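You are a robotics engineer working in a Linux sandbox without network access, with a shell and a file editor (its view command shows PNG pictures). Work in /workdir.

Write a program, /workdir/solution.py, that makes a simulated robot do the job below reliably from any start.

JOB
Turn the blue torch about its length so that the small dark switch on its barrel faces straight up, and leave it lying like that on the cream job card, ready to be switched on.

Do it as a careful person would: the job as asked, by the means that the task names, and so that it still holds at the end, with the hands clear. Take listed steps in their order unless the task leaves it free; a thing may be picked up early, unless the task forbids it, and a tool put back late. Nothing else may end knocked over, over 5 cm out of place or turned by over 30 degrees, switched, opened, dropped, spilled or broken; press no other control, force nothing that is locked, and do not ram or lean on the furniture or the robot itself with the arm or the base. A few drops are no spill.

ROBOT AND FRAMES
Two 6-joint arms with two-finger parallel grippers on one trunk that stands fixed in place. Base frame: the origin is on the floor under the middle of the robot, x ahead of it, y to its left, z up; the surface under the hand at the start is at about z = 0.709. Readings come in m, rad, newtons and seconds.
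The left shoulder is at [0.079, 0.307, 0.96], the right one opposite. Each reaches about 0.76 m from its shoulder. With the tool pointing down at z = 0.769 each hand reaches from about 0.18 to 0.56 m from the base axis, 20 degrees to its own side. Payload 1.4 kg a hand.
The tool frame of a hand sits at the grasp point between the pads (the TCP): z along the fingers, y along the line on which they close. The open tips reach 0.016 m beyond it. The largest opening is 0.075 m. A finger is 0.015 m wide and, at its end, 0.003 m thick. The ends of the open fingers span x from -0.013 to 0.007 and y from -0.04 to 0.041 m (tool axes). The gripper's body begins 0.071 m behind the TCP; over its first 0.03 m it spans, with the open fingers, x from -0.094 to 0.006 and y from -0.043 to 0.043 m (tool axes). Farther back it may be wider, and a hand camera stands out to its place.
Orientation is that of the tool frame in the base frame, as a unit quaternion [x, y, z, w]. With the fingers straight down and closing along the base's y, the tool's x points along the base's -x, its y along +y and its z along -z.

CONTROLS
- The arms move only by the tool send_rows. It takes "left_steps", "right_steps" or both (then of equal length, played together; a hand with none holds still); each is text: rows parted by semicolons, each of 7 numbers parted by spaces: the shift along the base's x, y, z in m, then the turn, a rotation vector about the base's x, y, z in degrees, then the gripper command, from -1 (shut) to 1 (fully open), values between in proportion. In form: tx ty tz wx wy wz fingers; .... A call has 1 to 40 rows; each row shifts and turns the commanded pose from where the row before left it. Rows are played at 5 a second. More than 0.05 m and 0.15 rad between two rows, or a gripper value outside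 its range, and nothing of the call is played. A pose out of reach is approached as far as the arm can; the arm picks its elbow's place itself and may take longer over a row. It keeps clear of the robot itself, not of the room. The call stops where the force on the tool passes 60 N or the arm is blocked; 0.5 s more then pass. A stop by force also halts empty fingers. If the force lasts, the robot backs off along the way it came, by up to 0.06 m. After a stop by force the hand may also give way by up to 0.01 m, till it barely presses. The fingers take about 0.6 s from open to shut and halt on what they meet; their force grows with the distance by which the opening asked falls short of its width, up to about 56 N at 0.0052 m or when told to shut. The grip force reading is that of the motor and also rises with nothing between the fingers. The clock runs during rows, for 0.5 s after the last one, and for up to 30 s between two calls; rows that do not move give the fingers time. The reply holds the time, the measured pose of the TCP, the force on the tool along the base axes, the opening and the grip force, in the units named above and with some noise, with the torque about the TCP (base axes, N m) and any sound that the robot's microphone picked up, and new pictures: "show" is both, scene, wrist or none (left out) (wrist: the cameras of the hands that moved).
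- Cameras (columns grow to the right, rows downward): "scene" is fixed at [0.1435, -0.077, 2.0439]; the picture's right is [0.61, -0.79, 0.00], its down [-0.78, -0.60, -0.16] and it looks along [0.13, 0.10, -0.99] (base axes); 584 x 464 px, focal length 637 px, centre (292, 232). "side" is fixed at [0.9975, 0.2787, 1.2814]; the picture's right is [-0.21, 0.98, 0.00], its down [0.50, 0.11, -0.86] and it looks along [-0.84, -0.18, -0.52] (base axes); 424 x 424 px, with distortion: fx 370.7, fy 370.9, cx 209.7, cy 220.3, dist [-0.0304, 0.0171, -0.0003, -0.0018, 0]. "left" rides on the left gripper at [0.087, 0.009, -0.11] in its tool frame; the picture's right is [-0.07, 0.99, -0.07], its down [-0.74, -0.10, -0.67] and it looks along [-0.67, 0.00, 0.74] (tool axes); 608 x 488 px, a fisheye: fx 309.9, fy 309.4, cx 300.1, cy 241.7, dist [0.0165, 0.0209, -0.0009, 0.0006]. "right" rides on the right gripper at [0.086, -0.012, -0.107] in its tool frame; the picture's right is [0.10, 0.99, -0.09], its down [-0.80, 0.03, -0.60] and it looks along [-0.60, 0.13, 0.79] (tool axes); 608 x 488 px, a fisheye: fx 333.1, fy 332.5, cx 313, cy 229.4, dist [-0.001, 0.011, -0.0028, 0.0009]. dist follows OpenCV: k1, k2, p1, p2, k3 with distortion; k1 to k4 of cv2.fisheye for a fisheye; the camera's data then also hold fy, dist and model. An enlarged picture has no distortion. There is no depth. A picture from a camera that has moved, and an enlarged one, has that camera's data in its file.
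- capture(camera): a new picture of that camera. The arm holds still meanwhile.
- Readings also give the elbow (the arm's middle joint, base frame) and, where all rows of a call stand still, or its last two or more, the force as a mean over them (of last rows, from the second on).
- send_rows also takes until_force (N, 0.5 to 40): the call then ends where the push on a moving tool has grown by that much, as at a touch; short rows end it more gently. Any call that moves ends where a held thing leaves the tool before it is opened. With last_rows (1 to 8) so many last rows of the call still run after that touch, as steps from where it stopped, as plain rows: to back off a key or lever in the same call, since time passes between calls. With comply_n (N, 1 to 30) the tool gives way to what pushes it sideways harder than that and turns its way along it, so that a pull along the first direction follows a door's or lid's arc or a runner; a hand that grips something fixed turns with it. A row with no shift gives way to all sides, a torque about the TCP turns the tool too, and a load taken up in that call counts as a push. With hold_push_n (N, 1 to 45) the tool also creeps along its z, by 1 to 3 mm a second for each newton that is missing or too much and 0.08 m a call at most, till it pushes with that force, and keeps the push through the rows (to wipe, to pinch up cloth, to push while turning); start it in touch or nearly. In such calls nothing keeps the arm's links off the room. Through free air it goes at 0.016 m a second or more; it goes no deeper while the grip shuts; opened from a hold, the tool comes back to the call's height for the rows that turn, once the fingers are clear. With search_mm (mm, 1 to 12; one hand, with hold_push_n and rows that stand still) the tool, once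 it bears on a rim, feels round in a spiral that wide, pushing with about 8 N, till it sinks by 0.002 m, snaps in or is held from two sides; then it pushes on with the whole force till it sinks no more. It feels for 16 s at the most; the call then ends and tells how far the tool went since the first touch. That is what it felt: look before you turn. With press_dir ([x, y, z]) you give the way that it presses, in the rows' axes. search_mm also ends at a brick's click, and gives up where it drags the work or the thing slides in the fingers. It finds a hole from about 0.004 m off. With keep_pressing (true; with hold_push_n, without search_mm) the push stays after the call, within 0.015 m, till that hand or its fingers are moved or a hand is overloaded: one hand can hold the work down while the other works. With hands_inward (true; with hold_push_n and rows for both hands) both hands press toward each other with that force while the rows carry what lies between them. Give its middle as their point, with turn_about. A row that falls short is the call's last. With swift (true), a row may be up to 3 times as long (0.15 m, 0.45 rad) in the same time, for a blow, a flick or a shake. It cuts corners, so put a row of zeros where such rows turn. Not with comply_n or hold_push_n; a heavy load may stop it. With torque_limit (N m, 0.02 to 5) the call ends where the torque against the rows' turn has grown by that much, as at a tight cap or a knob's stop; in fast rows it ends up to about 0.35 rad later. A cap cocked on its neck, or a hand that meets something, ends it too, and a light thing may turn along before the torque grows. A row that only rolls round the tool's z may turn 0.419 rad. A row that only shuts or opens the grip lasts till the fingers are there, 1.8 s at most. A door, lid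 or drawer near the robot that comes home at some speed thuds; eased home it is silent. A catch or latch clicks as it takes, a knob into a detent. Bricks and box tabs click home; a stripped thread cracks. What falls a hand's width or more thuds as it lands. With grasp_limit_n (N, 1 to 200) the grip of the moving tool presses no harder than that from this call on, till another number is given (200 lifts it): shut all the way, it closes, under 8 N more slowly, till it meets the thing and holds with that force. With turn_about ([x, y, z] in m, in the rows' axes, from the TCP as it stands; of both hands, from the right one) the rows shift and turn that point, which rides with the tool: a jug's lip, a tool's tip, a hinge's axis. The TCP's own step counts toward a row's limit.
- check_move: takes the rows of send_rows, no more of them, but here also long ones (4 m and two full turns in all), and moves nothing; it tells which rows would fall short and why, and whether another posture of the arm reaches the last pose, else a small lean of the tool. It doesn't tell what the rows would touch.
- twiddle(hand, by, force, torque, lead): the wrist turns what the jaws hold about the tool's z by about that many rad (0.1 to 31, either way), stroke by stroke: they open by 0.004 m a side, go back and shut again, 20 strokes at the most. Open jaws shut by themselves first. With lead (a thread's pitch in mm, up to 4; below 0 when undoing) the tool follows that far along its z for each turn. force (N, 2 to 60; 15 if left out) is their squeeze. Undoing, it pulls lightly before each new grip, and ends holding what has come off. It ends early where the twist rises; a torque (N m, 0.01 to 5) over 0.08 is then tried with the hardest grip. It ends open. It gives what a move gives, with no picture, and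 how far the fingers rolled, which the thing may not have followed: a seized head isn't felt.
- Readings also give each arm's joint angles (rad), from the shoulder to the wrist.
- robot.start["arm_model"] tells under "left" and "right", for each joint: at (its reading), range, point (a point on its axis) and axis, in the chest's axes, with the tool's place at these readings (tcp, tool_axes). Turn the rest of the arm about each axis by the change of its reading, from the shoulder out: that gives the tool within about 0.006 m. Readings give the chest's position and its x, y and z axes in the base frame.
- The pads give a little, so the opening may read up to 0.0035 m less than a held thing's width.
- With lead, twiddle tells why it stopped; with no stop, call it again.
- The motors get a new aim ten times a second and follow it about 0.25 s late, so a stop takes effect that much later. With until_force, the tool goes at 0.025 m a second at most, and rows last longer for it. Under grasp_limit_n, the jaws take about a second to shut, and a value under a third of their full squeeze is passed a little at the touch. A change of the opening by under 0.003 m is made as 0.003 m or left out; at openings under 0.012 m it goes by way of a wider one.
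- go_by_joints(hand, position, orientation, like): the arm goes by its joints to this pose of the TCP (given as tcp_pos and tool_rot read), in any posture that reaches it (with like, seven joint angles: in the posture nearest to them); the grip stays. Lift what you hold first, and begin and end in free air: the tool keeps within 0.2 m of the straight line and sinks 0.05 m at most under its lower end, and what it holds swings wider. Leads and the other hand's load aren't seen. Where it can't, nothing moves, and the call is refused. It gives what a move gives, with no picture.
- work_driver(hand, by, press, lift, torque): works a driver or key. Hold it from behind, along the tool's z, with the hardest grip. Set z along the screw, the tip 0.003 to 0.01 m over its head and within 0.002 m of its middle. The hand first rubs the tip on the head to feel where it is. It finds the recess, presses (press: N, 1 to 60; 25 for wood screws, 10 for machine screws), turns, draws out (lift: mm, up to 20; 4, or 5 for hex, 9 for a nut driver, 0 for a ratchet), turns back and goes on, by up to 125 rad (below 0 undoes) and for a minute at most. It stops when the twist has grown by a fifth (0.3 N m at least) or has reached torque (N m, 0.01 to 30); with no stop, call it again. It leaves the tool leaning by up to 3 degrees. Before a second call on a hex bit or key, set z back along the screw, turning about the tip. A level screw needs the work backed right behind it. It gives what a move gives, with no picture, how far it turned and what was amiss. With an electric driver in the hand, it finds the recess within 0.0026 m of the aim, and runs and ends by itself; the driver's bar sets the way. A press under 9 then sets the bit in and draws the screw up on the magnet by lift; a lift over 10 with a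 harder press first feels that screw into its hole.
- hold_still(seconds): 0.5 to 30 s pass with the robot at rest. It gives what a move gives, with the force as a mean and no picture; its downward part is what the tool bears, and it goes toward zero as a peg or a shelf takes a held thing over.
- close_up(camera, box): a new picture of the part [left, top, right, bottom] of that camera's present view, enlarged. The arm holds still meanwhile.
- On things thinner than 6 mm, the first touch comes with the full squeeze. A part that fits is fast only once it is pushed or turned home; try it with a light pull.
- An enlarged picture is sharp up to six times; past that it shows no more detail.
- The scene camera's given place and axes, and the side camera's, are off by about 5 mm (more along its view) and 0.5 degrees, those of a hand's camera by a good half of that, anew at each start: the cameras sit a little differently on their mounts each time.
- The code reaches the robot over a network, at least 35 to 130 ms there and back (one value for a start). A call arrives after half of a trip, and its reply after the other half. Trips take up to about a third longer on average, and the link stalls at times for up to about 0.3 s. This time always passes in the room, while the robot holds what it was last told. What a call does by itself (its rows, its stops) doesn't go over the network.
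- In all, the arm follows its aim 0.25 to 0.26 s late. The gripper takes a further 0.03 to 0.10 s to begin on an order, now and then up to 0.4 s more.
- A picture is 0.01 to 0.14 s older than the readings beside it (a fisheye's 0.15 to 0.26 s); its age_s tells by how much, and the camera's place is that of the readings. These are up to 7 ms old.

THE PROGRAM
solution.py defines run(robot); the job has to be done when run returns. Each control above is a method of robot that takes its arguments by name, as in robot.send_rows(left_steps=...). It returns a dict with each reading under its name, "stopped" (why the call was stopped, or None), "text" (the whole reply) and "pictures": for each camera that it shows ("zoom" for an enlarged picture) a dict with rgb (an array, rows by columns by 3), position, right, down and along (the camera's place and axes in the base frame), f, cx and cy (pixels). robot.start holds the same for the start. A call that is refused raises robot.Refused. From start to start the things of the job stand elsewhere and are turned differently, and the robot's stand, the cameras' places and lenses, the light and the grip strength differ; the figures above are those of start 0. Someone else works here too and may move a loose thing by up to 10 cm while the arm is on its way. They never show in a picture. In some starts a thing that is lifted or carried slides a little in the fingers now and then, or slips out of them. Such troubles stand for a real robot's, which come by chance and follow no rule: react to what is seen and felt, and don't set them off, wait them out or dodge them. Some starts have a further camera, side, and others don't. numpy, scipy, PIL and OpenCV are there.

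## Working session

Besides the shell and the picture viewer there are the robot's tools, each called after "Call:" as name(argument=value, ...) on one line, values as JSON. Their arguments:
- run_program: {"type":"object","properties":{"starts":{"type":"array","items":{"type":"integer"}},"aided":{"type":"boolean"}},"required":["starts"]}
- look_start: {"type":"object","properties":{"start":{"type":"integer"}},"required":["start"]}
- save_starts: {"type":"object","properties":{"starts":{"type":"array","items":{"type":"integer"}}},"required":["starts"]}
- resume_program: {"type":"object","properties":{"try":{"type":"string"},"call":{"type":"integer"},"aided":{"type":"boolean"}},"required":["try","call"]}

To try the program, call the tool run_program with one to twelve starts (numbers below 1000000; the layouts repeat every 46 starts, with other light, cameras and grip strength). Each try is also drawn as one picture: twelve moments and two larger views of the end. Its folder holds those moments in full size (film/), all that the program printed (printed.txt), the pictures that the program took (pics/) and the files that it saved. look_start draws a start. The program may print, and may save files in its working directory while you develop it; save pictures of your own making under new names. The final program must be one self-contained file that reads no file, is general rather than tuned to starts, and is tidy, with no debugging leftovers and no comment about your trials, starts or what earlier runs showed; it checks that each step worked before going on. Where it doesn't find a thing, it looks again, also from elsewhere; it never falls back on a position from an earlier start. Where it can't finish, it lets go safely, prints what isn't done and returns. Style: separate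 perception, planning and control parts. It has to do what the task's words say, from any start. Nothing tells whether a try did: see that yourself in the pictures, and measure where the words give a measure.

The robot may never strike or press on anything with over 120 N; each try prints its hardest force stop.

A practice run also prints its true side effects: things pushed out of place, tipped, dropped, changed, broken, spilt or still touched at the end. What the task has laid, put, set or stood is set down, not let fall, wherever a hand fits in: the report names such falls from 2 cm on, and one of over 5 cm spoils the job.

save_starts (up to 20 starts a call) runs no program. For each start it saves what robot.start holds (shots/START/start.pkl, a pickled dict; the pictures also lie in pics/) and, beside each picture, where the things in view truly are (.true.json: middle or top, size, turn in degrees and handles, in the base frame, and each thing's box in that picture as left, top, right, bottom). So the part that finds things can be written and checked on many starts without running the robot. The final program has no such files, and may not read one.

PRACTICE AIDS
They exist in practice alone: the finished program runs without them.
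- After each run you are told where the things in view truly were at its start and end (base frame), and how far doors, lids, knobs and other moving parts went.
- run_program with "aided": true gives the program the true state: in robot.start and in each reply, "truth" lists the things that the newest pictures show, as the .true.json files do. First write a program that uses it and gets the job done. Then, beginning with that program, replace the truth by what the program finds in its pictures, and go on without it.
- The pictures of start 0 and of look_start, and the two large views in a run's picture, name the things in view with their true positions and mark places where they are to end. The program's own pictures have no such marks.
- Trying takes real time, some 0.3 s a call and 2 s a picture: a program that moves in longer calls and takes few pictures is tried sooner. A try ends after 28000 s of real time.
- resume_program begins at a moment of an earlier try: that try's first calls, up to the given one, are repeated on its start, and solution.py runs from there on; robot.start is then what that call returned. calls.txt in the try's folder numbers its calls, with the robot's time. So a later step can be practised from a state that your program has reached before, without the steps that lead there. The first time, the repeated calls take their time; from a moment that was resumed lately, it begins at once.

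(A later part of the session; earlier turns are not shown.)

View /workdir/dev/scene0.png

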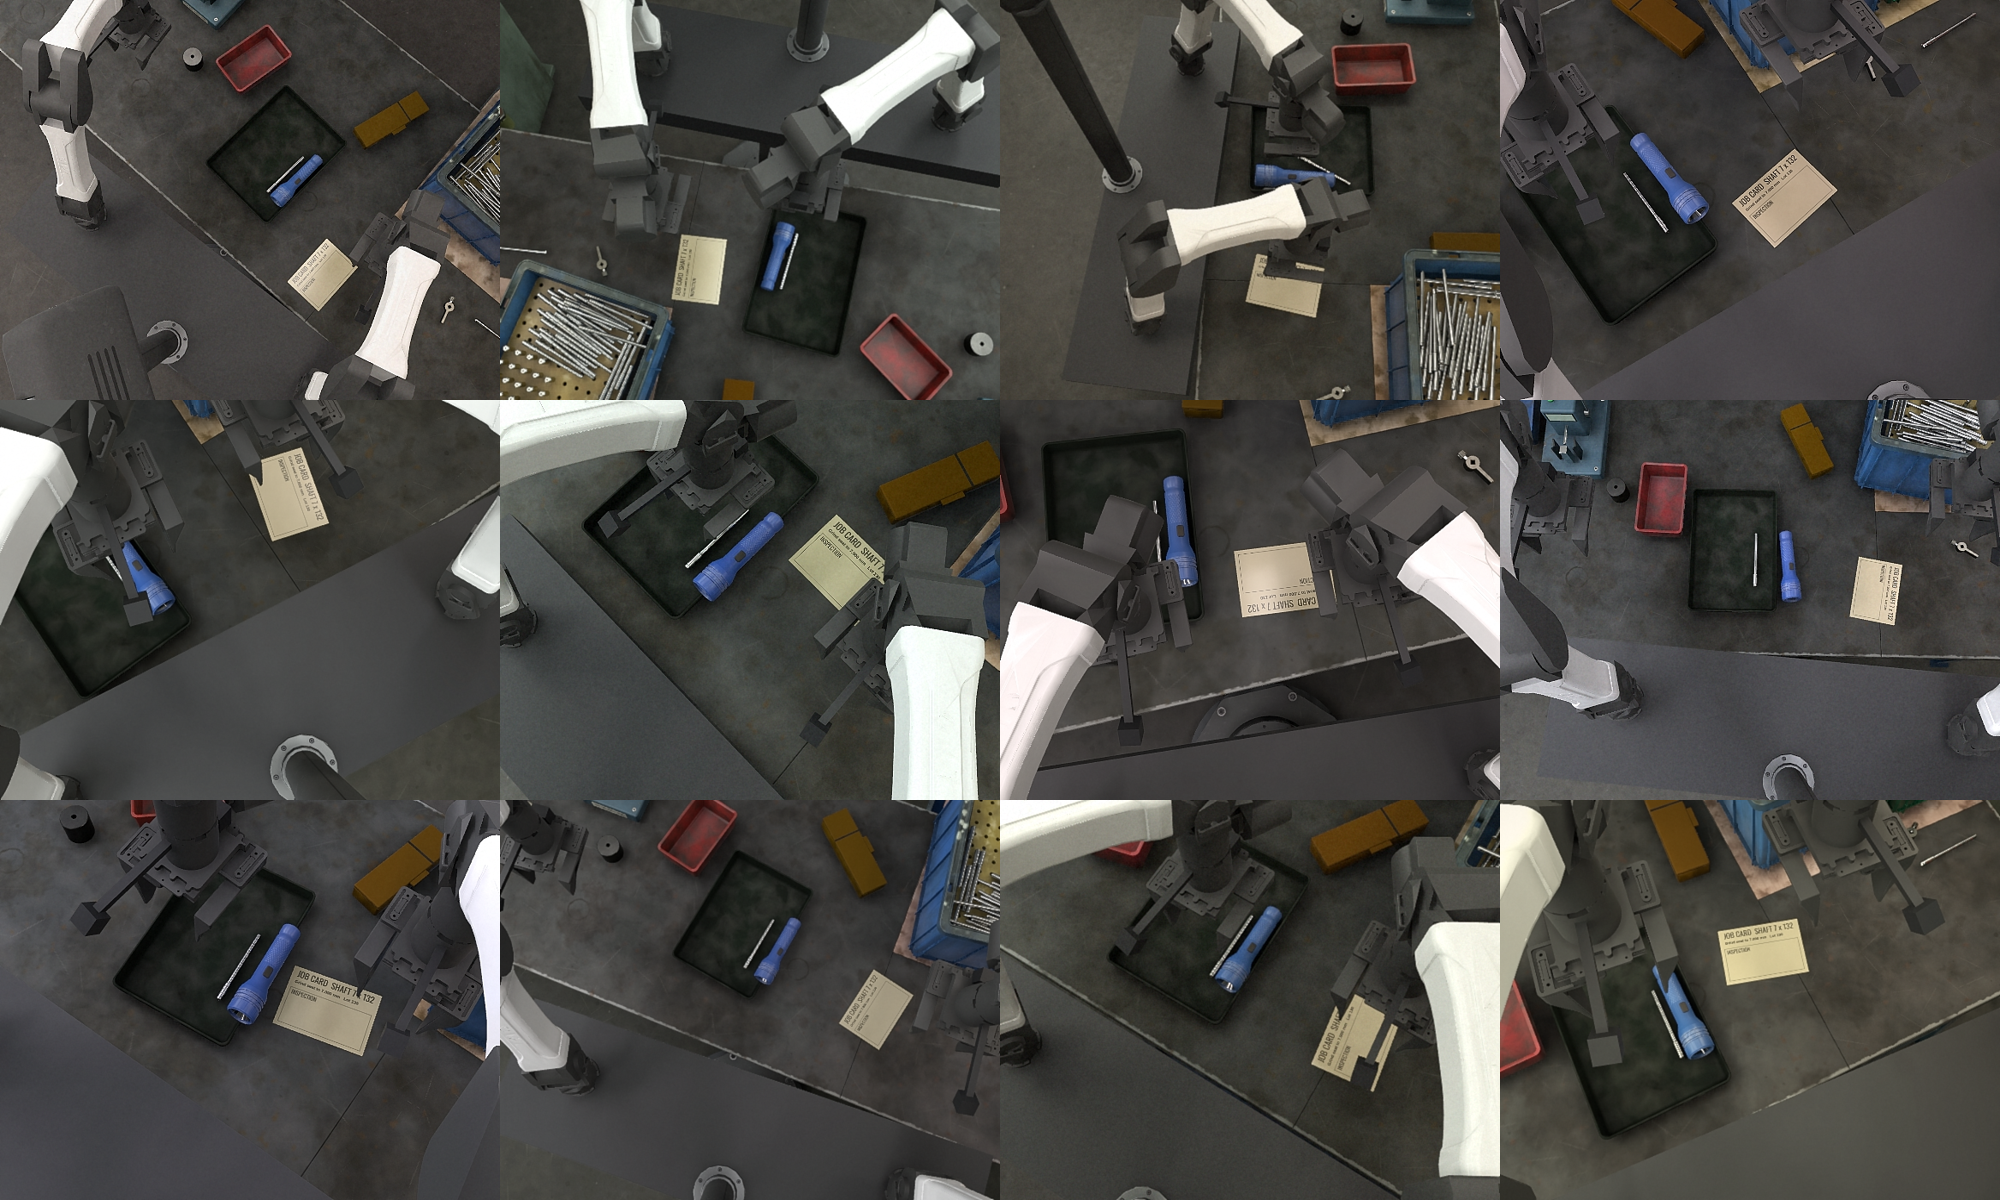

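View /workdir/dev/scene1.png

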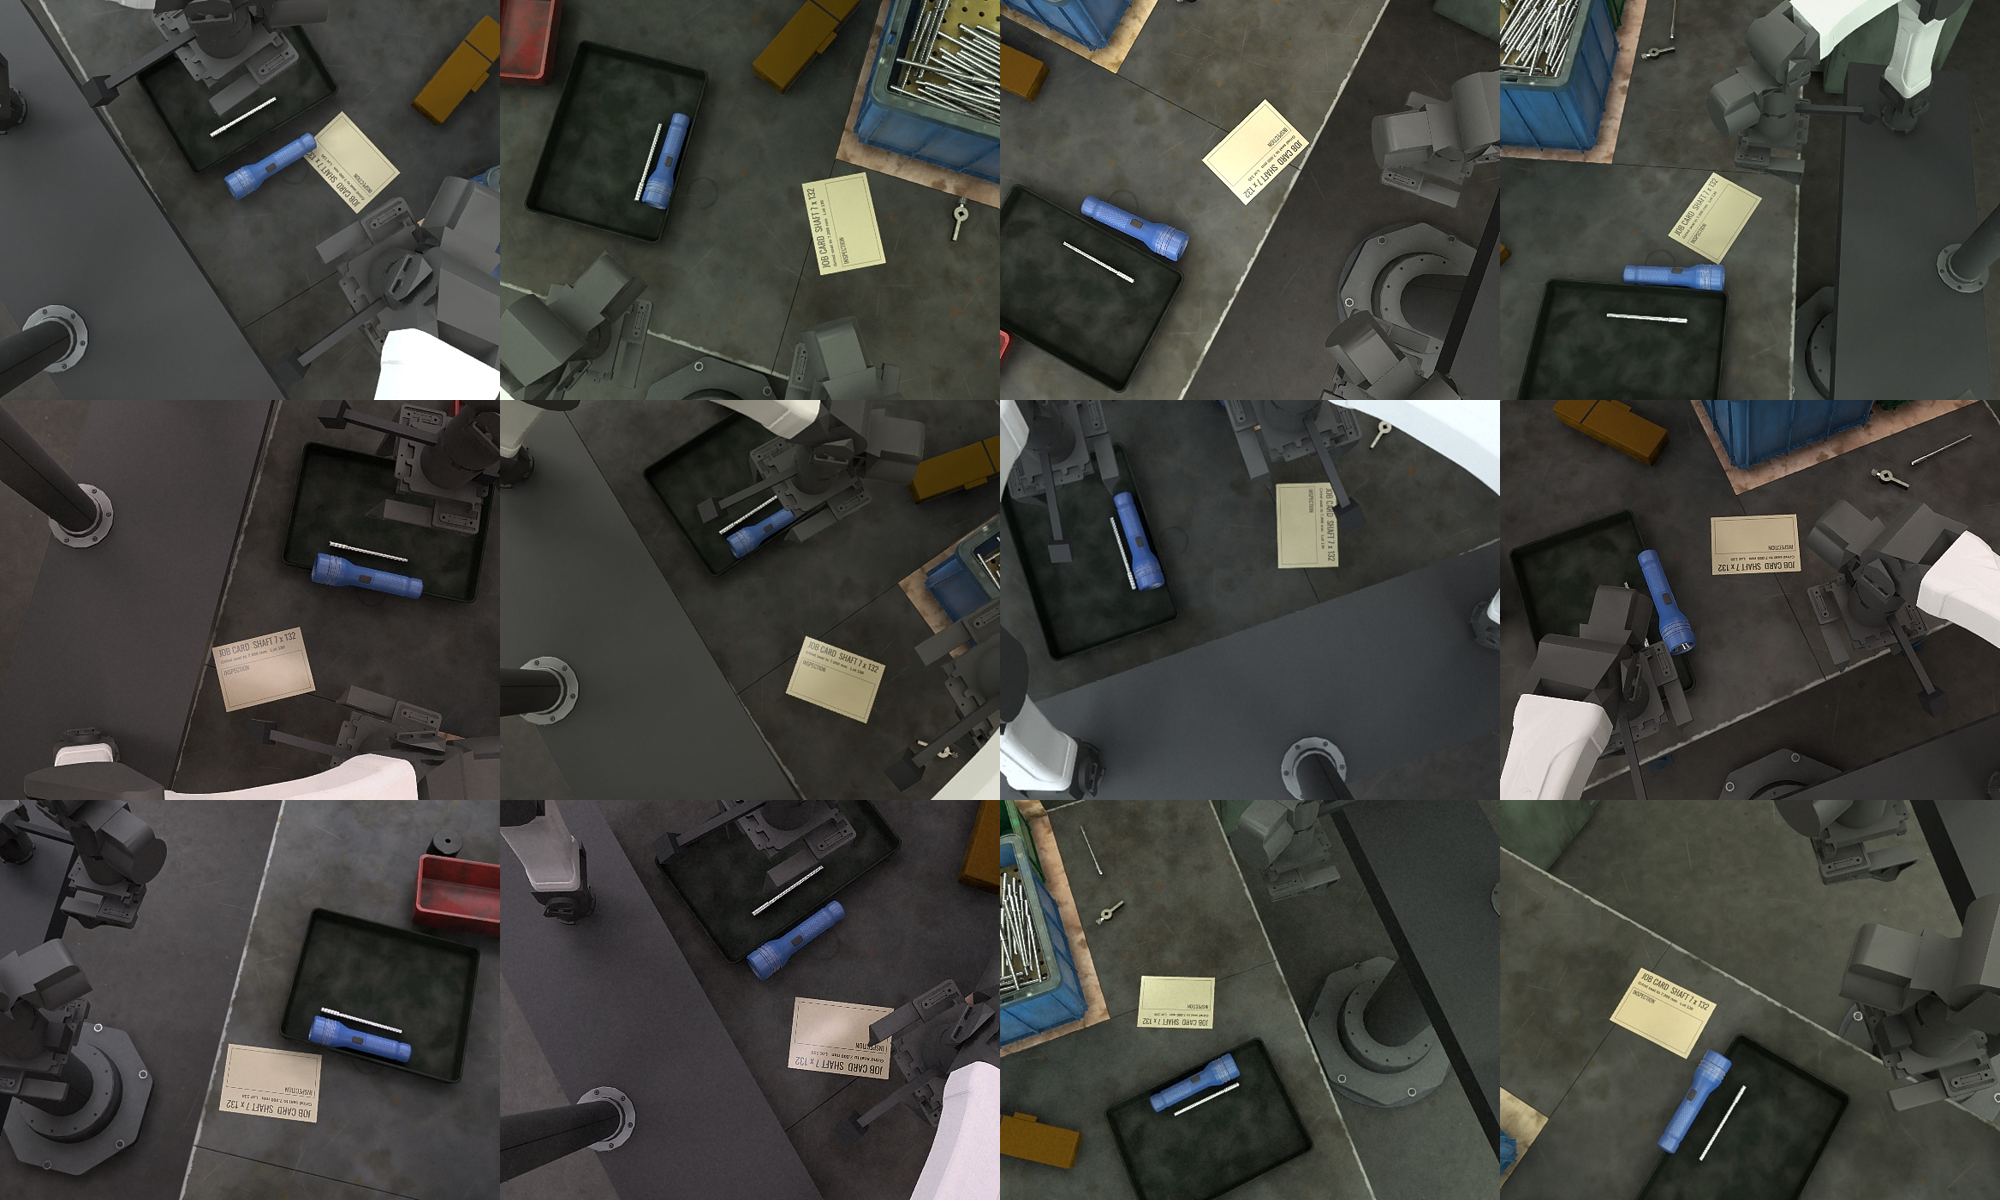

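View /workdir/dev/scene2.png

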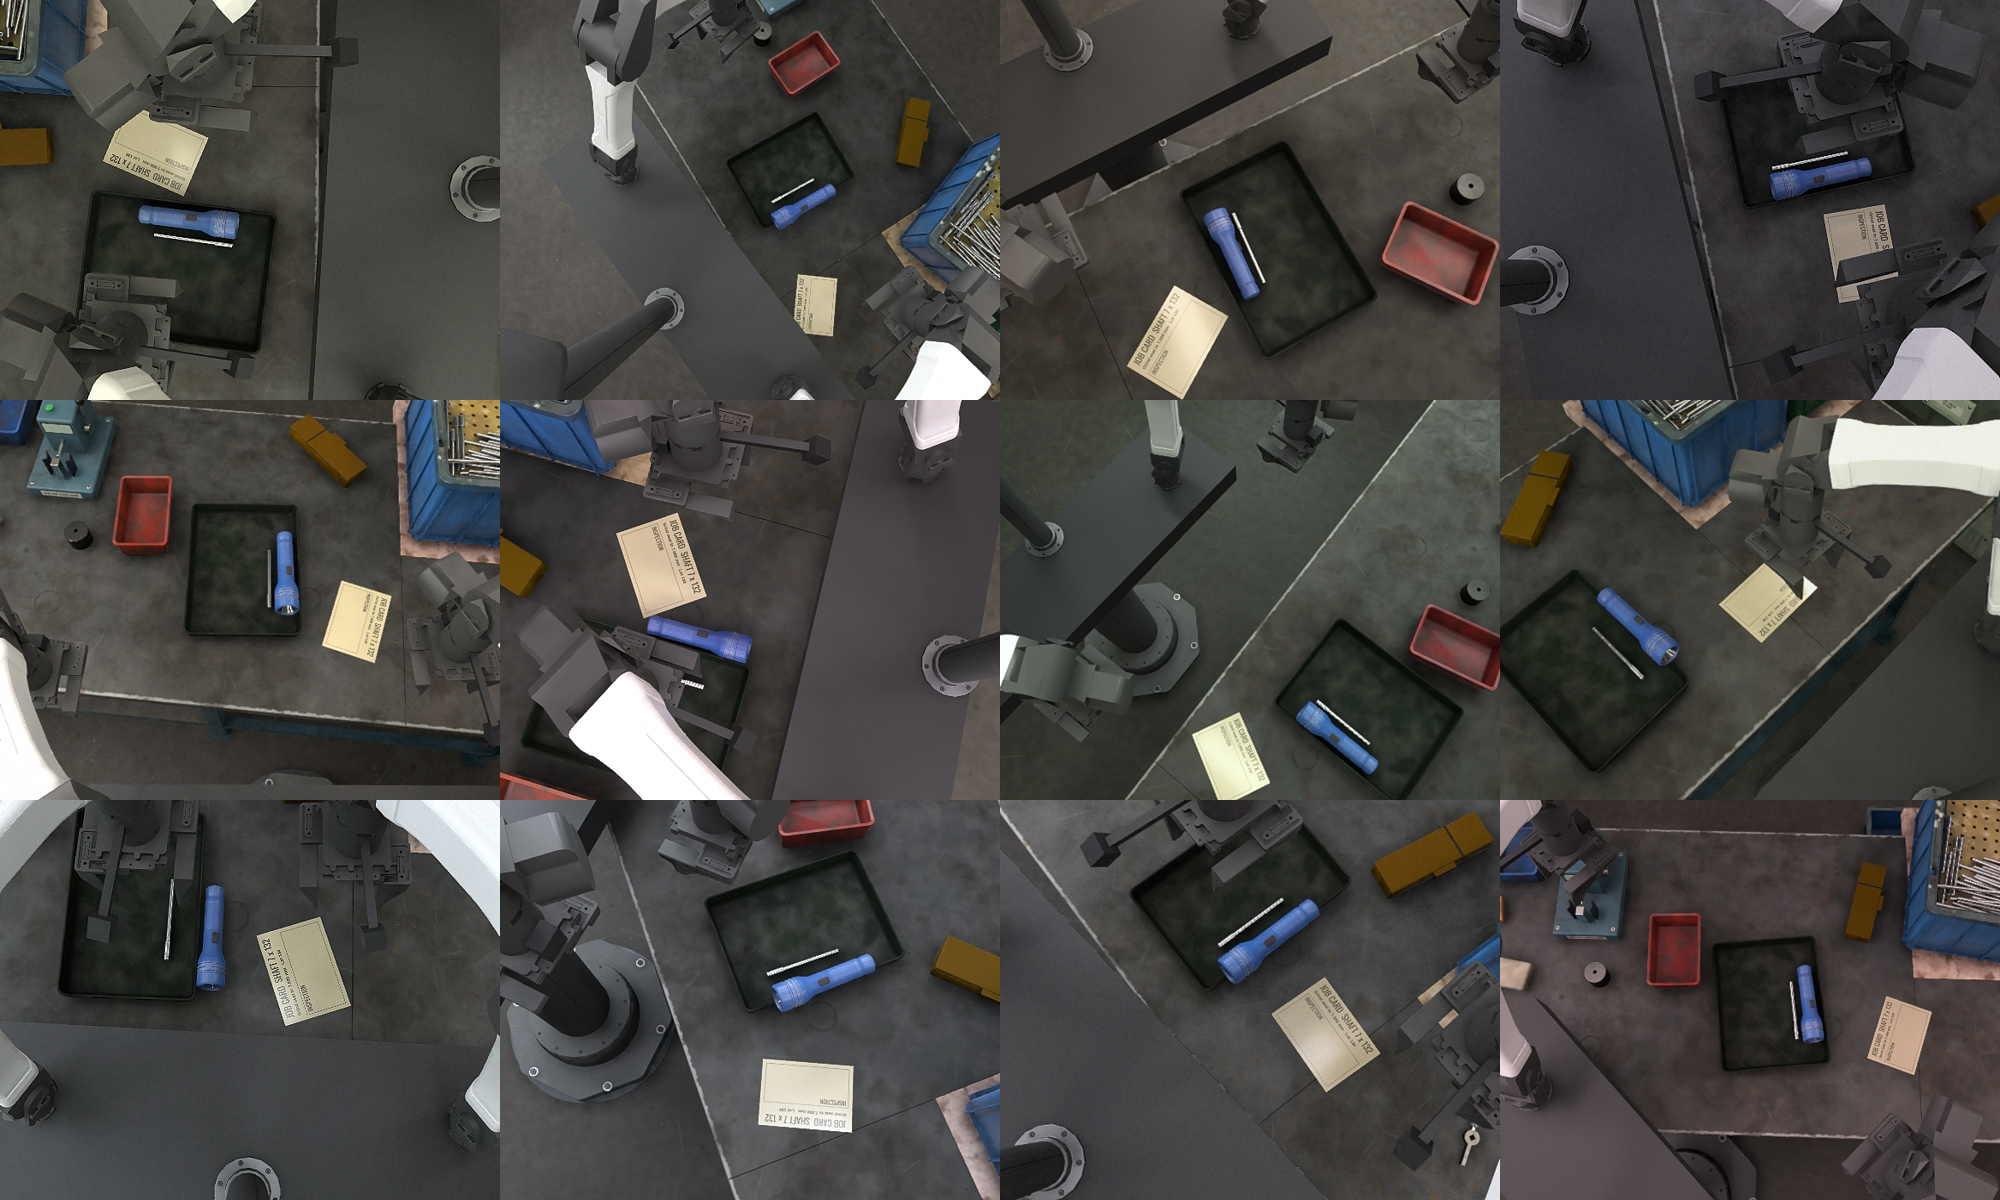

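```bash
cd /workdir; cat > dev/crops.py <<'E'
import pickle,json,glob,os,sys
import numpy as np
from PIL import Image, ImageDraw
S=[int(x) for x in sys.argv[2:]]
W=Image.new('RGB',(4*400,len(S)*400))
for i,s in enumerate(S):
    d=pickle.load(open(f'shots/{s}/start.pkl','rb'))
    for j,c in enumerate(['scene','side','left','right']):
        T={t['name']:t for t in json.load(open(f'shots/{s}/pics/000_{c}.true.json'))['things']}
        if 'torch' not in T: continue
        b=T['torch']['box'];cx,cy=(b[0]+b[2])/2,(b[1]+b[3])/2;h=max(b[2]-b[0],b[3]-b[1])*.65
        im=Image.fromarray(d['pictures'][c]['rgb']).crop((int(cx-h),int(cy-h),int(cx+h),int(cy+h))).resize((400,400),Image.BICUBIC)
        ImageDraw.Draw(im).text((3,3),f'{s} {c}',fill='yellow')
        W.paste(im,(j*400,i*400))
W.save(sys.argv[1])
E
python3 dev/crops.py dev/c.png 0 1 3 26 5
python3 - <<'E'
import pickle,numpy as np
np.set_printoptions(precision=2,suppress=True)
for s in range(36):
    d=pickle.load(open(f'/workdir/shots/{s}/start.pkl','rb'))
    p=d['pictures']
    print(s,d['chest position'],p['scene']['position'],p['scene']['along'],p['scene']['f'],p['scene']['rgb'].shape[:2],p['scene'].get('model'),'|',p['side']['position'],p['side']['f'],p['side'].get('model'),'|',p['right']['f'],p['right']['rgb'].shape[:2],p['right'].get('model'),d['right_tool_rot'],d['arm_model']['right']['point'][0])
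E
```

```text
0 [0.0, 0.0001, 0.96] [ 0.14 -0.08  2.04] [ 0.13  0.1  -0.99] 637.4 (464, 584) None | [1.   0.28 1.28] 370.7 radial | 333.1 (488, 608) fisheye [0.002, 1.0, 0.004, 0.002] [0.06, -0.3, -0.0409]
1 [0.0001, 0.0002, 0.9599] [0.61 0.01 1.83] [-0.29 -0.06 -0.95] 637.4 (464, 584) None | [0.88 0.07 1.19] 563.0 radial | 327.7 (488, 608) fisheye [0.0, 1.0, 0.003, 0.0] [0.06, -0.3, -0.0409]
2 [-0.0002, -0.0, 0.9599] [ 0.3  -0.46  1.96] [-0.04  0.37 -0.93] 637.4 (464, 584) None | [0.48 0.52 1.32] 568.6 radial | 323.4 (488, 608) fisheye [-0.001, 1.0, 0.006, 0.004] [0.06, -0.3, -0.0409]
3 [-0.0, -0.0, 0.96] [0.06 0.13 1.51] [ 0.29 -0.17 -0.94] 637.4 (464, 584) None | [0.69 0.21 1.38] 469.3 radial | 333.1 (488, 608) fisheye [-0.002, 1.0, 0.004, -0.001] [0.06, -0.3, -0.0409]
4 [0.0002, -0.0001, 0.96] [0.07 0.02 1.59] [ 0.15 -0.08 -0.99] 637.4 (464, 584) None | [0.81 0.14 1.34] 551.9 radial | 313.7 (488, 608) fisheye [-0.001, 1.0, 0.003, 0.0] [0.06, -0.3, -0.0409]
5 [-0.0002, -0.0, 0.9599] [ 0.21 -0.03  1.63] [ 0.15  0.15 -0.98] 637.4 (464, 584) None | [0.87 0.27 1.34] 529.1 radial | 303.4 (488, 608) fisheye [-0.001, 1.0, 0.006, 0.001] [0.06, -0.3, -0.0409]
6 [-0.0001, 0.0001, 0.9598] [0.24 0.02 1.68] [ 0.16 -0.03 -0.99] 637.4 (464, 584) None | [0.96 0.28 1.31] 540.6 radial | 323.5 (488, 608) fisheye [-0.002, 1.0, -0.002, 0.004] [0.06, -0.3, -0.0409]
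7 [-0.0, 0.0, 0.9601] [0.09 0.08 1.67] [ 0.21  0.02 -0.98] 513.8 (464, 584) None | [0.79 0.54 1.8 ] 557.4 radial | 311.8 (488, 608) fisheye [0.0, 1.0, 0.004, 0.003] [0.06, -0.3, -0.0409]
8 [0.0001, -0.0001, 0.9601] [ 0.11 -0.13  1.51] [ 0.28  0.19 -0.94] 637.4 (464, 584) None | [0.66 0.38 1.3 ] 546.4 radial | 303.7 (488, 608) fisheye [-0.002, 1.0, 0.004, 0.0] [0.06, -0.3, -0.0409]
9 [-0.0002, -0.0001, 0.9598] [0.16 0.01 1.68] [ 0.16  0.05 -0.99] 528.8 (464, 584) None | [0.56 0.61 1.48] 557.4 radial | 339.9 (488, 608) fisheye [-0.001, 1.0, 0.004, -0.001] [0.06, -0.3, -0.0409]
10 [-0.0, 0.0001, 0.9601] [ 0.08 -0.09  1.63] [ 0.27  0.16 -0.95] 611.9 (464, 584) None | [ 0.68 -0.41  1.44] 568.6 radial | 320.3 (488, 608) fisheye [-0.001, 1.0, 0.004, -0.002] [0.06, -0.3, -0.0409]
11 [0.0002, 0.0, 0.9599] [0.1  0.1  1.51] [ 0.28 -0.12 -0.95] 637.4 (464, 584) None | [0.76 0.2  1.34] 541.0 radial | 344.9 (488, 608) fisheye [-0.002, 1.0, 0.003, -0.001] [0.06, -0.3, -0.0409]
12 [0.0001, 0.0, 0.96] [ 0.24 -0.03  1.6 ] [ 0.04  0.06 -1.  ] 637.4 (464, 584) None | [0.65 0.39 1.38] 551.9 radial | 303.0 (488, 608) fisheye [-0.001, 1.0, 0.002, -0.002] [0.06, -0.3, -0.0409]
13 [-0.0002, 0.0002, 0.9601] [ 0.43 -0.04  1.74] [ 0.17  0.03 -0.99] 637.4 (464, 584) None | [ 0.61 -0.66  1.4 ] 489.4 radial | 330.3 (488, 608) fisheye [-0.001, 1.0, 0.004, -0.002] [0.06, -0.3, -0.0409]
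14 [-0.0001, 0.0, 0.96] [0.51 0.1  1.74] [ 0.05 -0.12 -0.99] 637.4 (464, 584) None | [1.15 0.16 1.43] 513.7 radial | 322.3 (488, 608) fisheye [-0.001, 1.0, -0.002, 0.004] [0.06, -0.3, -0.0409]
15 [-0.0, 0.0001, 0.9601] [0.28 0.36 1.75] [ 0.05 -0.44 -0.9 ] 637.4 (464, 584) None | [0.96 0.42 1.41] 442.2 radial | 318.3 (488, 608) fisheye [-0.001, 1.0, -0.002, 0.003] [0.06, -0.3, -0.0409]
16 [-0.0001, 0.0001, 0.9601] [ 0.22 -0.13  1.57] [-0.03  0.11 -0.99] 637.4 (464, 584) None | [0.77 0.03 1.32] 514.2 radial | 330.7 (488, 608) fisheye [0.001, 1.0, 0.003, -0.001] [0.06, -0.3, -0.0409]
17 [0.0001, -0.0001, 0.96] [ 0.19 -0.13  1.58] [ 0.08  0.12 -0.99] 637.4 (464, 584) None | [ 0.1  -0.78  1.67] 551.9 radial | 332.1 (488, 608) fisheye [0.001, 1.0, -0.002, 0.003] [0.06, -0.3, -0.0409]
18 [0.0002, 0.0, 0.9602] [0.17 0.03 1.63] [ 0.05 -0.02 -1.  ] 637.4 (464, 584) None | [ 0.2  -0.67  1.25] 501.9 radial | 330.2 (488, 608) fisheye [-0.001, 1.0, 0.003, 0.0] [0.06, -0.3, -0.0409]
19 [0.0, -0.0001, 0.96] [0.23 0.05 1.61] [ 0.3  -0.11 -0.95] 578.2 (464, 584) None | [0.87 0.01 1.52] 492.3 radial | 296.9 (488, 608) fisheye [0.001, 1.0, 0.004, 0.002] [0.06, -0.3, -0.0409]
20 [0.0002, -0.0002, 0.96] [ 0.58 -0.25  1.69] [-0.06  0.35 -0.93] 637.4 (464, 584) None | [ 1.09 -0.    1.49] 505.5 radial | 315.4 (488, 608) fisheye [-0.001, 1.0, -0.001, 0.003] [0.06, -0.3, -0.0409]
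21 [-0.0, 0.0001, 0.9599] [ 0.16 -0.05  1.64] [ 0.07  0.11 -0.99] 637.4 (464, 584) None | [0.14 0.58 1.31] 563.0 radial | 319.7 (488, 608) fisheye [-0.002, 1.0, 0.004, 0.011] [0.06, -0.3, -0.0409]
22 [-0.0001, 0.0001, 0.9599] [0.54 0.25 1.71] [-0.11 -0.29 -0.95] 637.4 (464, 584) None | [ 0.88 -0.28  1.48] 541.0 radial | 323.2 (488, 608) fisheye [-0.002, 1.0, 0.002, -0.002] [0.06, -0.3, -0.0409]
23 [0.0, 0.0, 0.9602] [0.56 0.21 1.52] [-0.08 -0.31 -0.95] 637.4 (464, 584) None | [ 0.81 -0.32  1.4 ] 522.4 radial | 319.8 (488, 608) fisheye [-0.002, 1.0, 0.005, -0.001] [0.06, -0.3, -0.0409]
24 [0.0002, -0.0, 0.9599] [0.25 0.03 1.6 ] [ 0.03  0.   -1.  ] 637.4 (464, 584) None | [1.03 0.22 1.65] 546.4 radial | 332.3 (488, 608) fisheye [-0.002, 1.0, 0.009, 0.002] [0.06, -0.3, -0.0409]
25 [-0.0, 0.0, 0.9599] [ 0.17 -0.01  1.71] [ 0.08  0.11 -0.99] 443.5 (464, 584) None | [0.92 0.21 1.34] 568.6 radial | 315.6 (488, 608) fisheye [0.001, 1.0, 0.004, -0.001] [0.06, -0.3, -0.0409]
26 [0.0001, -0.0001, 0.96] [0.59 0.01 1.69] [-0.26  0.15 -0.96] 623.2 (464, 584) None | [1.06 0.19 1.37] 409.2 radial | 346.0 (488, 608) fisheye [0.001, 1.0, 0.003, 0.0] [0.06, -0.3, -0.0409]
27 [0.0001, -0.0001, 0.9599] [ 0.22 -0.05  1.57] [ 0.03  0.1  -0.99] 637.4 (464, 584) None | [ 0.49 -0.54  1.28] 548.9 radial | 333.8 (488, 608) fisheye [-0.001, 1.0, 0.0, 0.005] [0.06, -0.3, -0.0409]
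28 [0.0, -0.0, 0.96] [0.13 0.15 1.74] [ 0.4   0.   -0.92] 550.1 (464, 584) None | [1.12 0.04 1.48] 500.5 radial | 301.8 (488, 608) fisheye [-0.001, 1.0, 0.007, 0.002] [0.06, -0.3, -0.0409]
29 [-0.0004, -0.0, 0.9601] [0.22 0.13 1.65] [ 0.05 -0.2  -0.98] 637.4 (464, 584) None | [0.92 0.1  1.29] 496.9 radial | 317.5 (488, 608) fisheye [0.0, 1.0, 0.003, -0.001] [0.06, -0.3, -0.0409]
30 [0.0, 0.0001, 0.9601] [ 0.62 -0.05  1.81] [-0.2   0.24 -0.95] 533.0 (464, 584) None | [1.22 0.47 1.42] 463.2 radial | 309.5 (488, 608) fisheye [0.0, 1.0, 0.006, 0.003] [0.06, -0.3, -0.0409]
31 [0.0001, 0.0002, 0.9601] [0.1  0.24 1.71] [ 0.32 -0.31 -0.9 ] 637.4 (464, 584) None | [0.07 1.08 2.18] 551.9 radial | 337.2 (488, 608) fisheye [-0.002, 1.0, 0.004, -0.001] [0.06, -0.3, -0.0409]
32 [-0.0001, 0.0001, 0.96] [0.07 0.01 1.62] [ 0.19  0.01 -0.98] 637.4 (464, 584) None | [0.07 0.85 1.53] 546.4 radial | 313.7 (488, 608) fisheye [-0.001, 1.0, 0.0, 0.004] [0.06, -0.3, -0.0409]
33 [0.0001, -0.0001, 0.96] [ 0.59 -0.2   1.57] [-0.11  0.26 -0.96] 636.8 (464, 584) None | [1.25 0.25 1.61] 568.6 radial | 299.3 (488, 608) fisheye [-0.001, 1.0, 0.003, -0.002] [0.06, -0.3, -0.0409]
34 [-0.0002, 0.0001, 0.9597] [ 0.17 -0.12  1.52] [ 0.13  0.13 -0.98] 637.4 (464, 584) None | [0.84 0.03 1.18] 539.6 radial | 331.1 (488, 608) fisheye [0.0, 1.0, 0.004, 0.003] [0.06, -0.3, -0.0409]
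35 [-0.0, -0.0001, 0.9601] [ 0.28 -0.03  1.74] [ 0.18  0.19 -0.97] 593.7 (464, 584) None | [ 1.03 -0.29  1.38] 519.0 radial | 311.4 (488, 608) fisheye [0.0, 1.0, 0.004, -0.001] [0.06, -0.3, -0.0409]
```

View /workdir/dev/c.png

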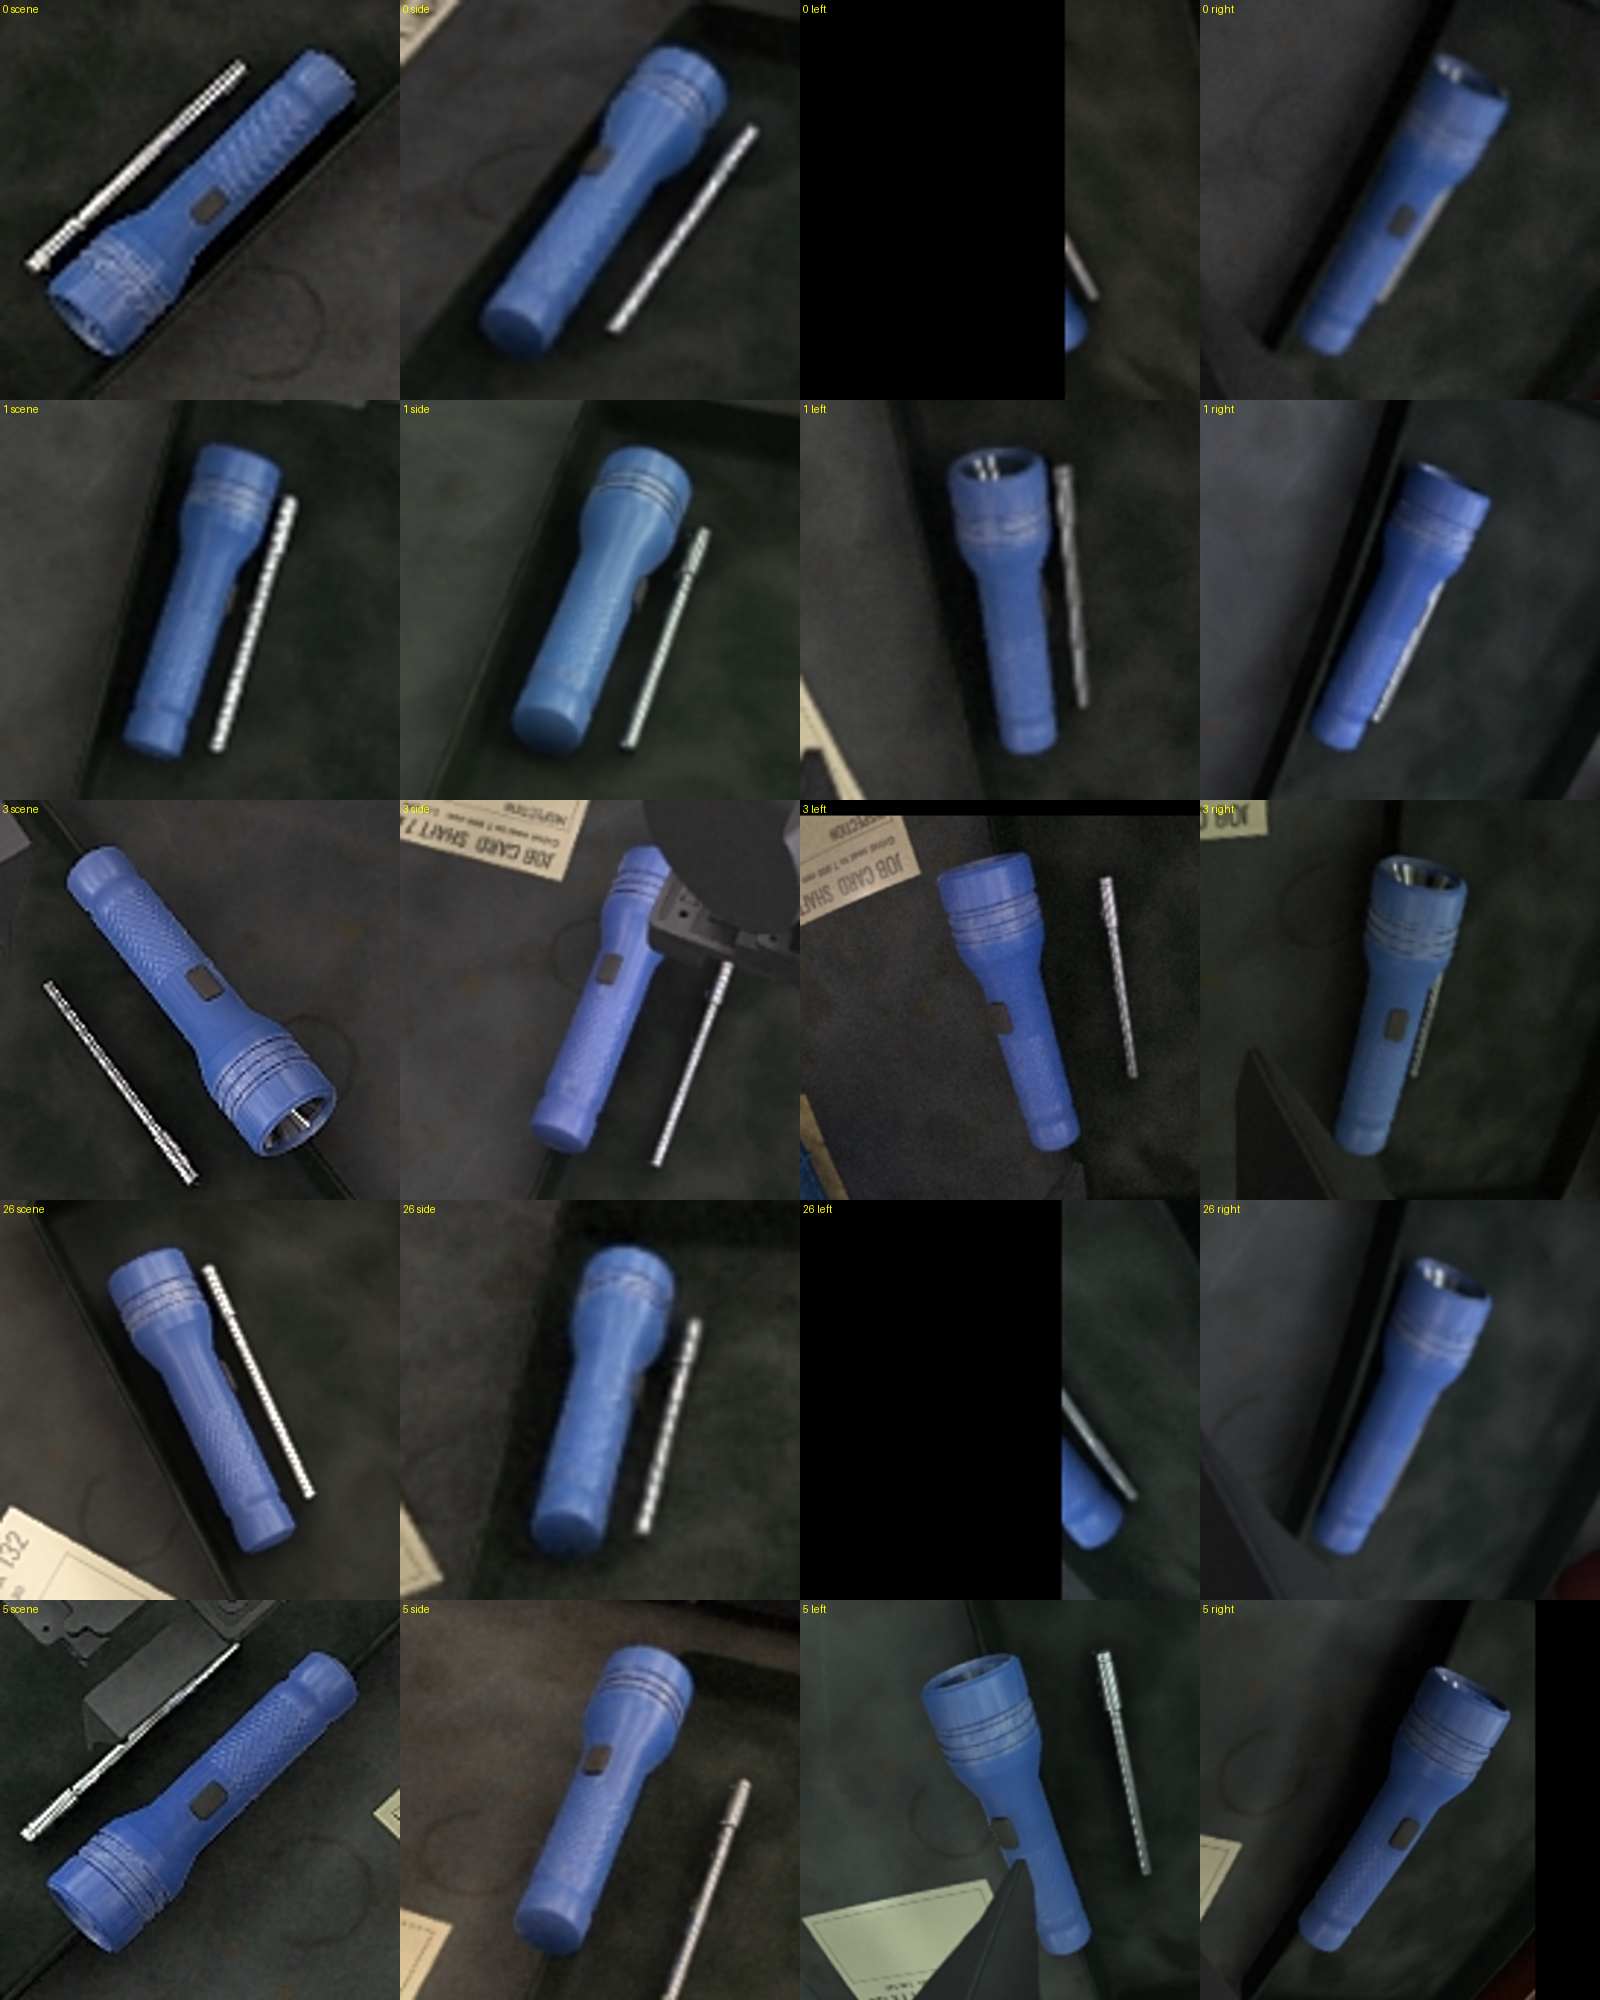

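```bash
cd /workdir; python3 - <<'E'
import json,glob,collections
C=collections.Counter();ex={}
for f in glob.glob('shots/*/pics/*.true.json'):
    for t in json.load(open(f))['things']:
        C[t['name']]+=1; ex[t['name']]=(f,t)
for k,v in C.most_common(): print(k,v,ex[k])
E
cat > solution.py <<'E'
import numpy as np, pickle, time
def run(robot):
    s=robot.start
    print(dir(robot))
    print([k for k in s])
    print(s.get('truth'))
    out={'start':s}
    T={t['name']:t for t in (s['truth'] if isinstance(s['truth'],list) else s['truth']['things'])}
    for rep in range(2):
      for name in ['torch','job card']:
        c=np.array(T[name]['centre'])
        for cam in ['scene','side']:
            if rep and name!='torch': continue
            p=s['pictures'][cam]
            d=c-p['position'];z=d@p['along']
            u=p['cx']+p['f']*(d@p['right'])/z;v=p['cy']+p['f']*(d@p['down'])/z
            h=p['f']*0.105/z
            r=robot.close_up(camera=cam,box=[int(u-h),int(v-h),int(u+h),int(v+h)])
            print(cam,[int(u-h),int(v-h),int(u+h),int(v+h)],r['text'],{k:(v.shape if k=='rgb' else v) for k,v in r['pictures']['zoom'].items()},list(r))
            out[(rep,name,cam)]=r
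      r=robot.hold_still(seconds=3)
      print(r['text'],list(r))
    r=robot.check_move(right_steps='0.1 0 0 0 0 0 1; 0.5 0 0 0 0 0 1')
    print(r)
    r=robot.capture(camera='right');print(r['text'],list(r))
    pickle.dump(out,open('probe.pkl','wb'))
E
```

```text
shaft blank 888 ('shots/34/pics/000_left.true.json', {'name': 'shaft blank', 'centre': [0.366, -0.528, 0.715], 'size': [0.01, 0.01, 0.126], 'yaw': 178.0, 'tilt': 89, 'foot_top_z': [0.709, 0.722], 'box': [-37, 230, -7, 246]})
torch 144 ('shots/34/pics/000_left.true.json', {'name': 'torch', 'centre': [0.36, 0.033, 0.761], 'size': [0.168, 0.045, 0.045], 'yaw': 174.0, 'tilt': 0, 'foot_top_z': [0.738, 0.783], 'handles': [[0.383, 0.031, 0.756]], 'box': [163, 71, 249, 219]})
job card 144 ('shots/34/pics/000_left.true.json', {'name': 'job card', 'centre': [0.328, -0.12, 0.711], 'size': [0.141, 0.1, 0.0], 'yaw': -99.0, 'tilt': 0, 'foot_top_z': [0.711, 0.712], 'box': [46, 100, 171, 193]})
dark green tray 104 ('shots/34/pics/000_left.true.json', {'name': 'dark green tray', 'centre': [0.389, 0.129, 0.725], 'size': [0.287, 0.201, 0.027], 'yaw': 174.0, 'tilt': 0, 'foot_top_z': [0.711, 0.738], 'box': [175, 15, 410, 248]})
driving dog 84 ('shots/34/pics/000_left.true.json', {'name': 'driving dog', 'centre': [0.357, -0.377, 0.717], 'size': [0.052, 0.021, 0.011], 'yaw': -157.0, 'tilt': 0, 'foot_top_z': [0.711, 0.723], 'box': [-3, 204, 24, 230]})
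red parts bin 76 ('shots/34/pics/000_left.true.json', {'name': 'red parts bin', 'centre': [0.518, 0.295, 0.736], 'size': [0.155, 0.097, 0.05], 'yaw': 177.0, 'tilt': 0, 'foot_top_z': [0.711, 0.761], 'box': [398, 148, 487, 257]})
dog thumb screw 64 ('shots/34/pics/000_left.true.json', {'name': 'dog thumb screw', 'centre': [0.39, -0.363, 0.717], 'handles': [[0.391, -0.363, 0.717]], 'moves': 'turns', 'axis': [-0.92, -0.4, 0.0], 'pivot': [0.372, -0.371, 0.717], 'now': 0.0, 'shut_open': [0.0, 810.0], 'box': [22, 226, 29, 233]})
steel shaft stand 48 ('shots/12/pics/000_left.true.json', {'name': 'steel shaft stand', 'centre': [0.464, 0.457, 0.722], 'size': [0.048, 0.048, 0.039], 'yaw': -130.0, 'tilt': 0, 'foot_top_z': [0.702, 0.741], 'box': [469, 177, 505, 216]})
ground shaft 40 ('shots/34/pics/000_left.true.json', {'name': 'ground shaft', 'centre': [0.623, -0.445, 0.837], 'size': [0.01, 0.01, 0.126], 'yaw': 168.0, 'tilt': 0, 'foot_top_z': [0.774, 0.9], 'box': [41, 373, 54, 391]})
yellow hole plate 12 ('shots/34/pics/000_left.true.json', {'name': 'yellow hole plate', 'centre': [0.671, -0.351, 0.793], 'size': [0.322, 0.229, 0.156], 'yaw': 168.0, 'tilt': 0, 'foot_top_z': [0.715, 0.871], 'box': [43, 371, 148, 418]})
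comparator plunger 12 ('shots/0/pics/000_left.true.json', {'name': 'comparator plunger', 'centre': [0.694, 0.469, 0.781], 'moves': 'slides', 'axis': [1.0, -0.06, 0.0], 'now': -0.0, 'shut_open': [0.0, 0.012]})
felt wiping pad 12 ('shots/0/pics/000_left.true.json', {'name': 'felt wiping pad', 'centre': [0.543, 0.643, 0.72], 'corners': [[0.561, 0.591, 0.722], [0.582, 0.681, 0.722], [0.526, 0.695, 0.722], [0.504, 0.605, 0.722]], 'top_z': 0.73, 'box': [396, 190, 475, 242]})
yellow gauge case lid 8 ('shots/32/pics/000_left.true.json', {'name': 'yellow gauge case lid', 'centre': [0.679, -0.05, 0.806], 'handles': [[0.683, -0.089, 0.805]], 'moves': 'turns', 'axis': [-0.99, -0.11, 0.0], 'pivot': [0.675, -0.015, 0.802], 'now': -0.0, 'shut_open': [0.0, 110.0], 'box': [222, 347, 266, 415]})
yellow gauge case 8 ('shots/32/pics/000_left.true.json', {'name': 'yellow gauge case', 'centre': [0.679, -0.049, 0.787], 'size': [0.219, 0.068, 0.029], 'yaw': -174.0, 'tilt': 0, 'foot_top_z': [0.773, 0.801], 'box': [223, 325, 267, 408]})
green comparator button 4 ('shots/35/pics/000_left.true.json', {'name': 'green comparator button', 'centre': [0.388, 0.624, 0.83], 'moves': 'slides', 'axis': [0.0, 0.0, -1.0], 'now': -0.0, 'shut_open': [0.0, 0.003], 'box': [415, 194, 432, 213]})
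comparator lever 4 ('shots/35/pics/000_left.true.json', {'name': 'comparator lever', 'centre': [0.435, 0.583, 0.812], 'handles': [[0.437, 0.58, 0.85]], 'moves': 'turns', 'axis': [-0.7, 0.72, 0.0], 'pivot': [0.428, 0.589, 0.775], 'now': -0.0, 'shut_open': [0.0, 50.0], 'box': [357, 210, 384, 275]})
rubber stamp 4 ('shots/35/pics/000_left.true.json', {'name': 'rubber stamp', 'centre': [0.209, 0.72, 0.741], 'size': [0.058, 0.03, 0.073], 'yaw': -126.0, 'tilt': 0, 'foot_top_z': [0.704, 0.777], 'handles': [[0.209, 0.72, 0.761]], 'box': [439, -20, 528, 50]})
blue parts bin 4 ('shots/35/pics/000_left.true.json', {'name': 'blue parts bin', 'centre': [0.337, 0.791, 0.729], 'size': [0.152, 0.102, 0.051], 'yaw': -133.0, 'tilt': 0, 'foot_top_z': [0.704, 0.755], 'box': [441, 32, 581, 202]})
ink pad 4 ('shots/35/pics/000_left.true.json', {'name': 'ink pad', 'centre': [0.164, 0.847, 0.71], 'size': [0.095, 0.071, 0.012], 'yaw': -46.0, 'tilt': 0, 'foot_top_z': [0.704, 0.716], 'box': [483, -72, 616, 74]})
master shaft 4 ('shots/2/pics/000_left.true.json', {'name': 'master shaft', 'centre': [0.402, 0.099, 0.777], 'size': [0.01, 0.01, 0.138], 'yaw': 65.0, 'tilt': 89, 'foot_top_z': [0.769, 0.785], 'box': [322, 169, 369, 268]})
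blue crate 4 ('shots/32/pics/000_left.true.json', {'name': 'blue crate', 'centre': [0.715, -0.303, 0.887], 'size': [0.399, 0.312, 0.228], 'yaw': -179.0, 'tilt': 0, 'foot_top_z': [0.773, 1.0], 'box': [-16, 295, 197, 519]})
```

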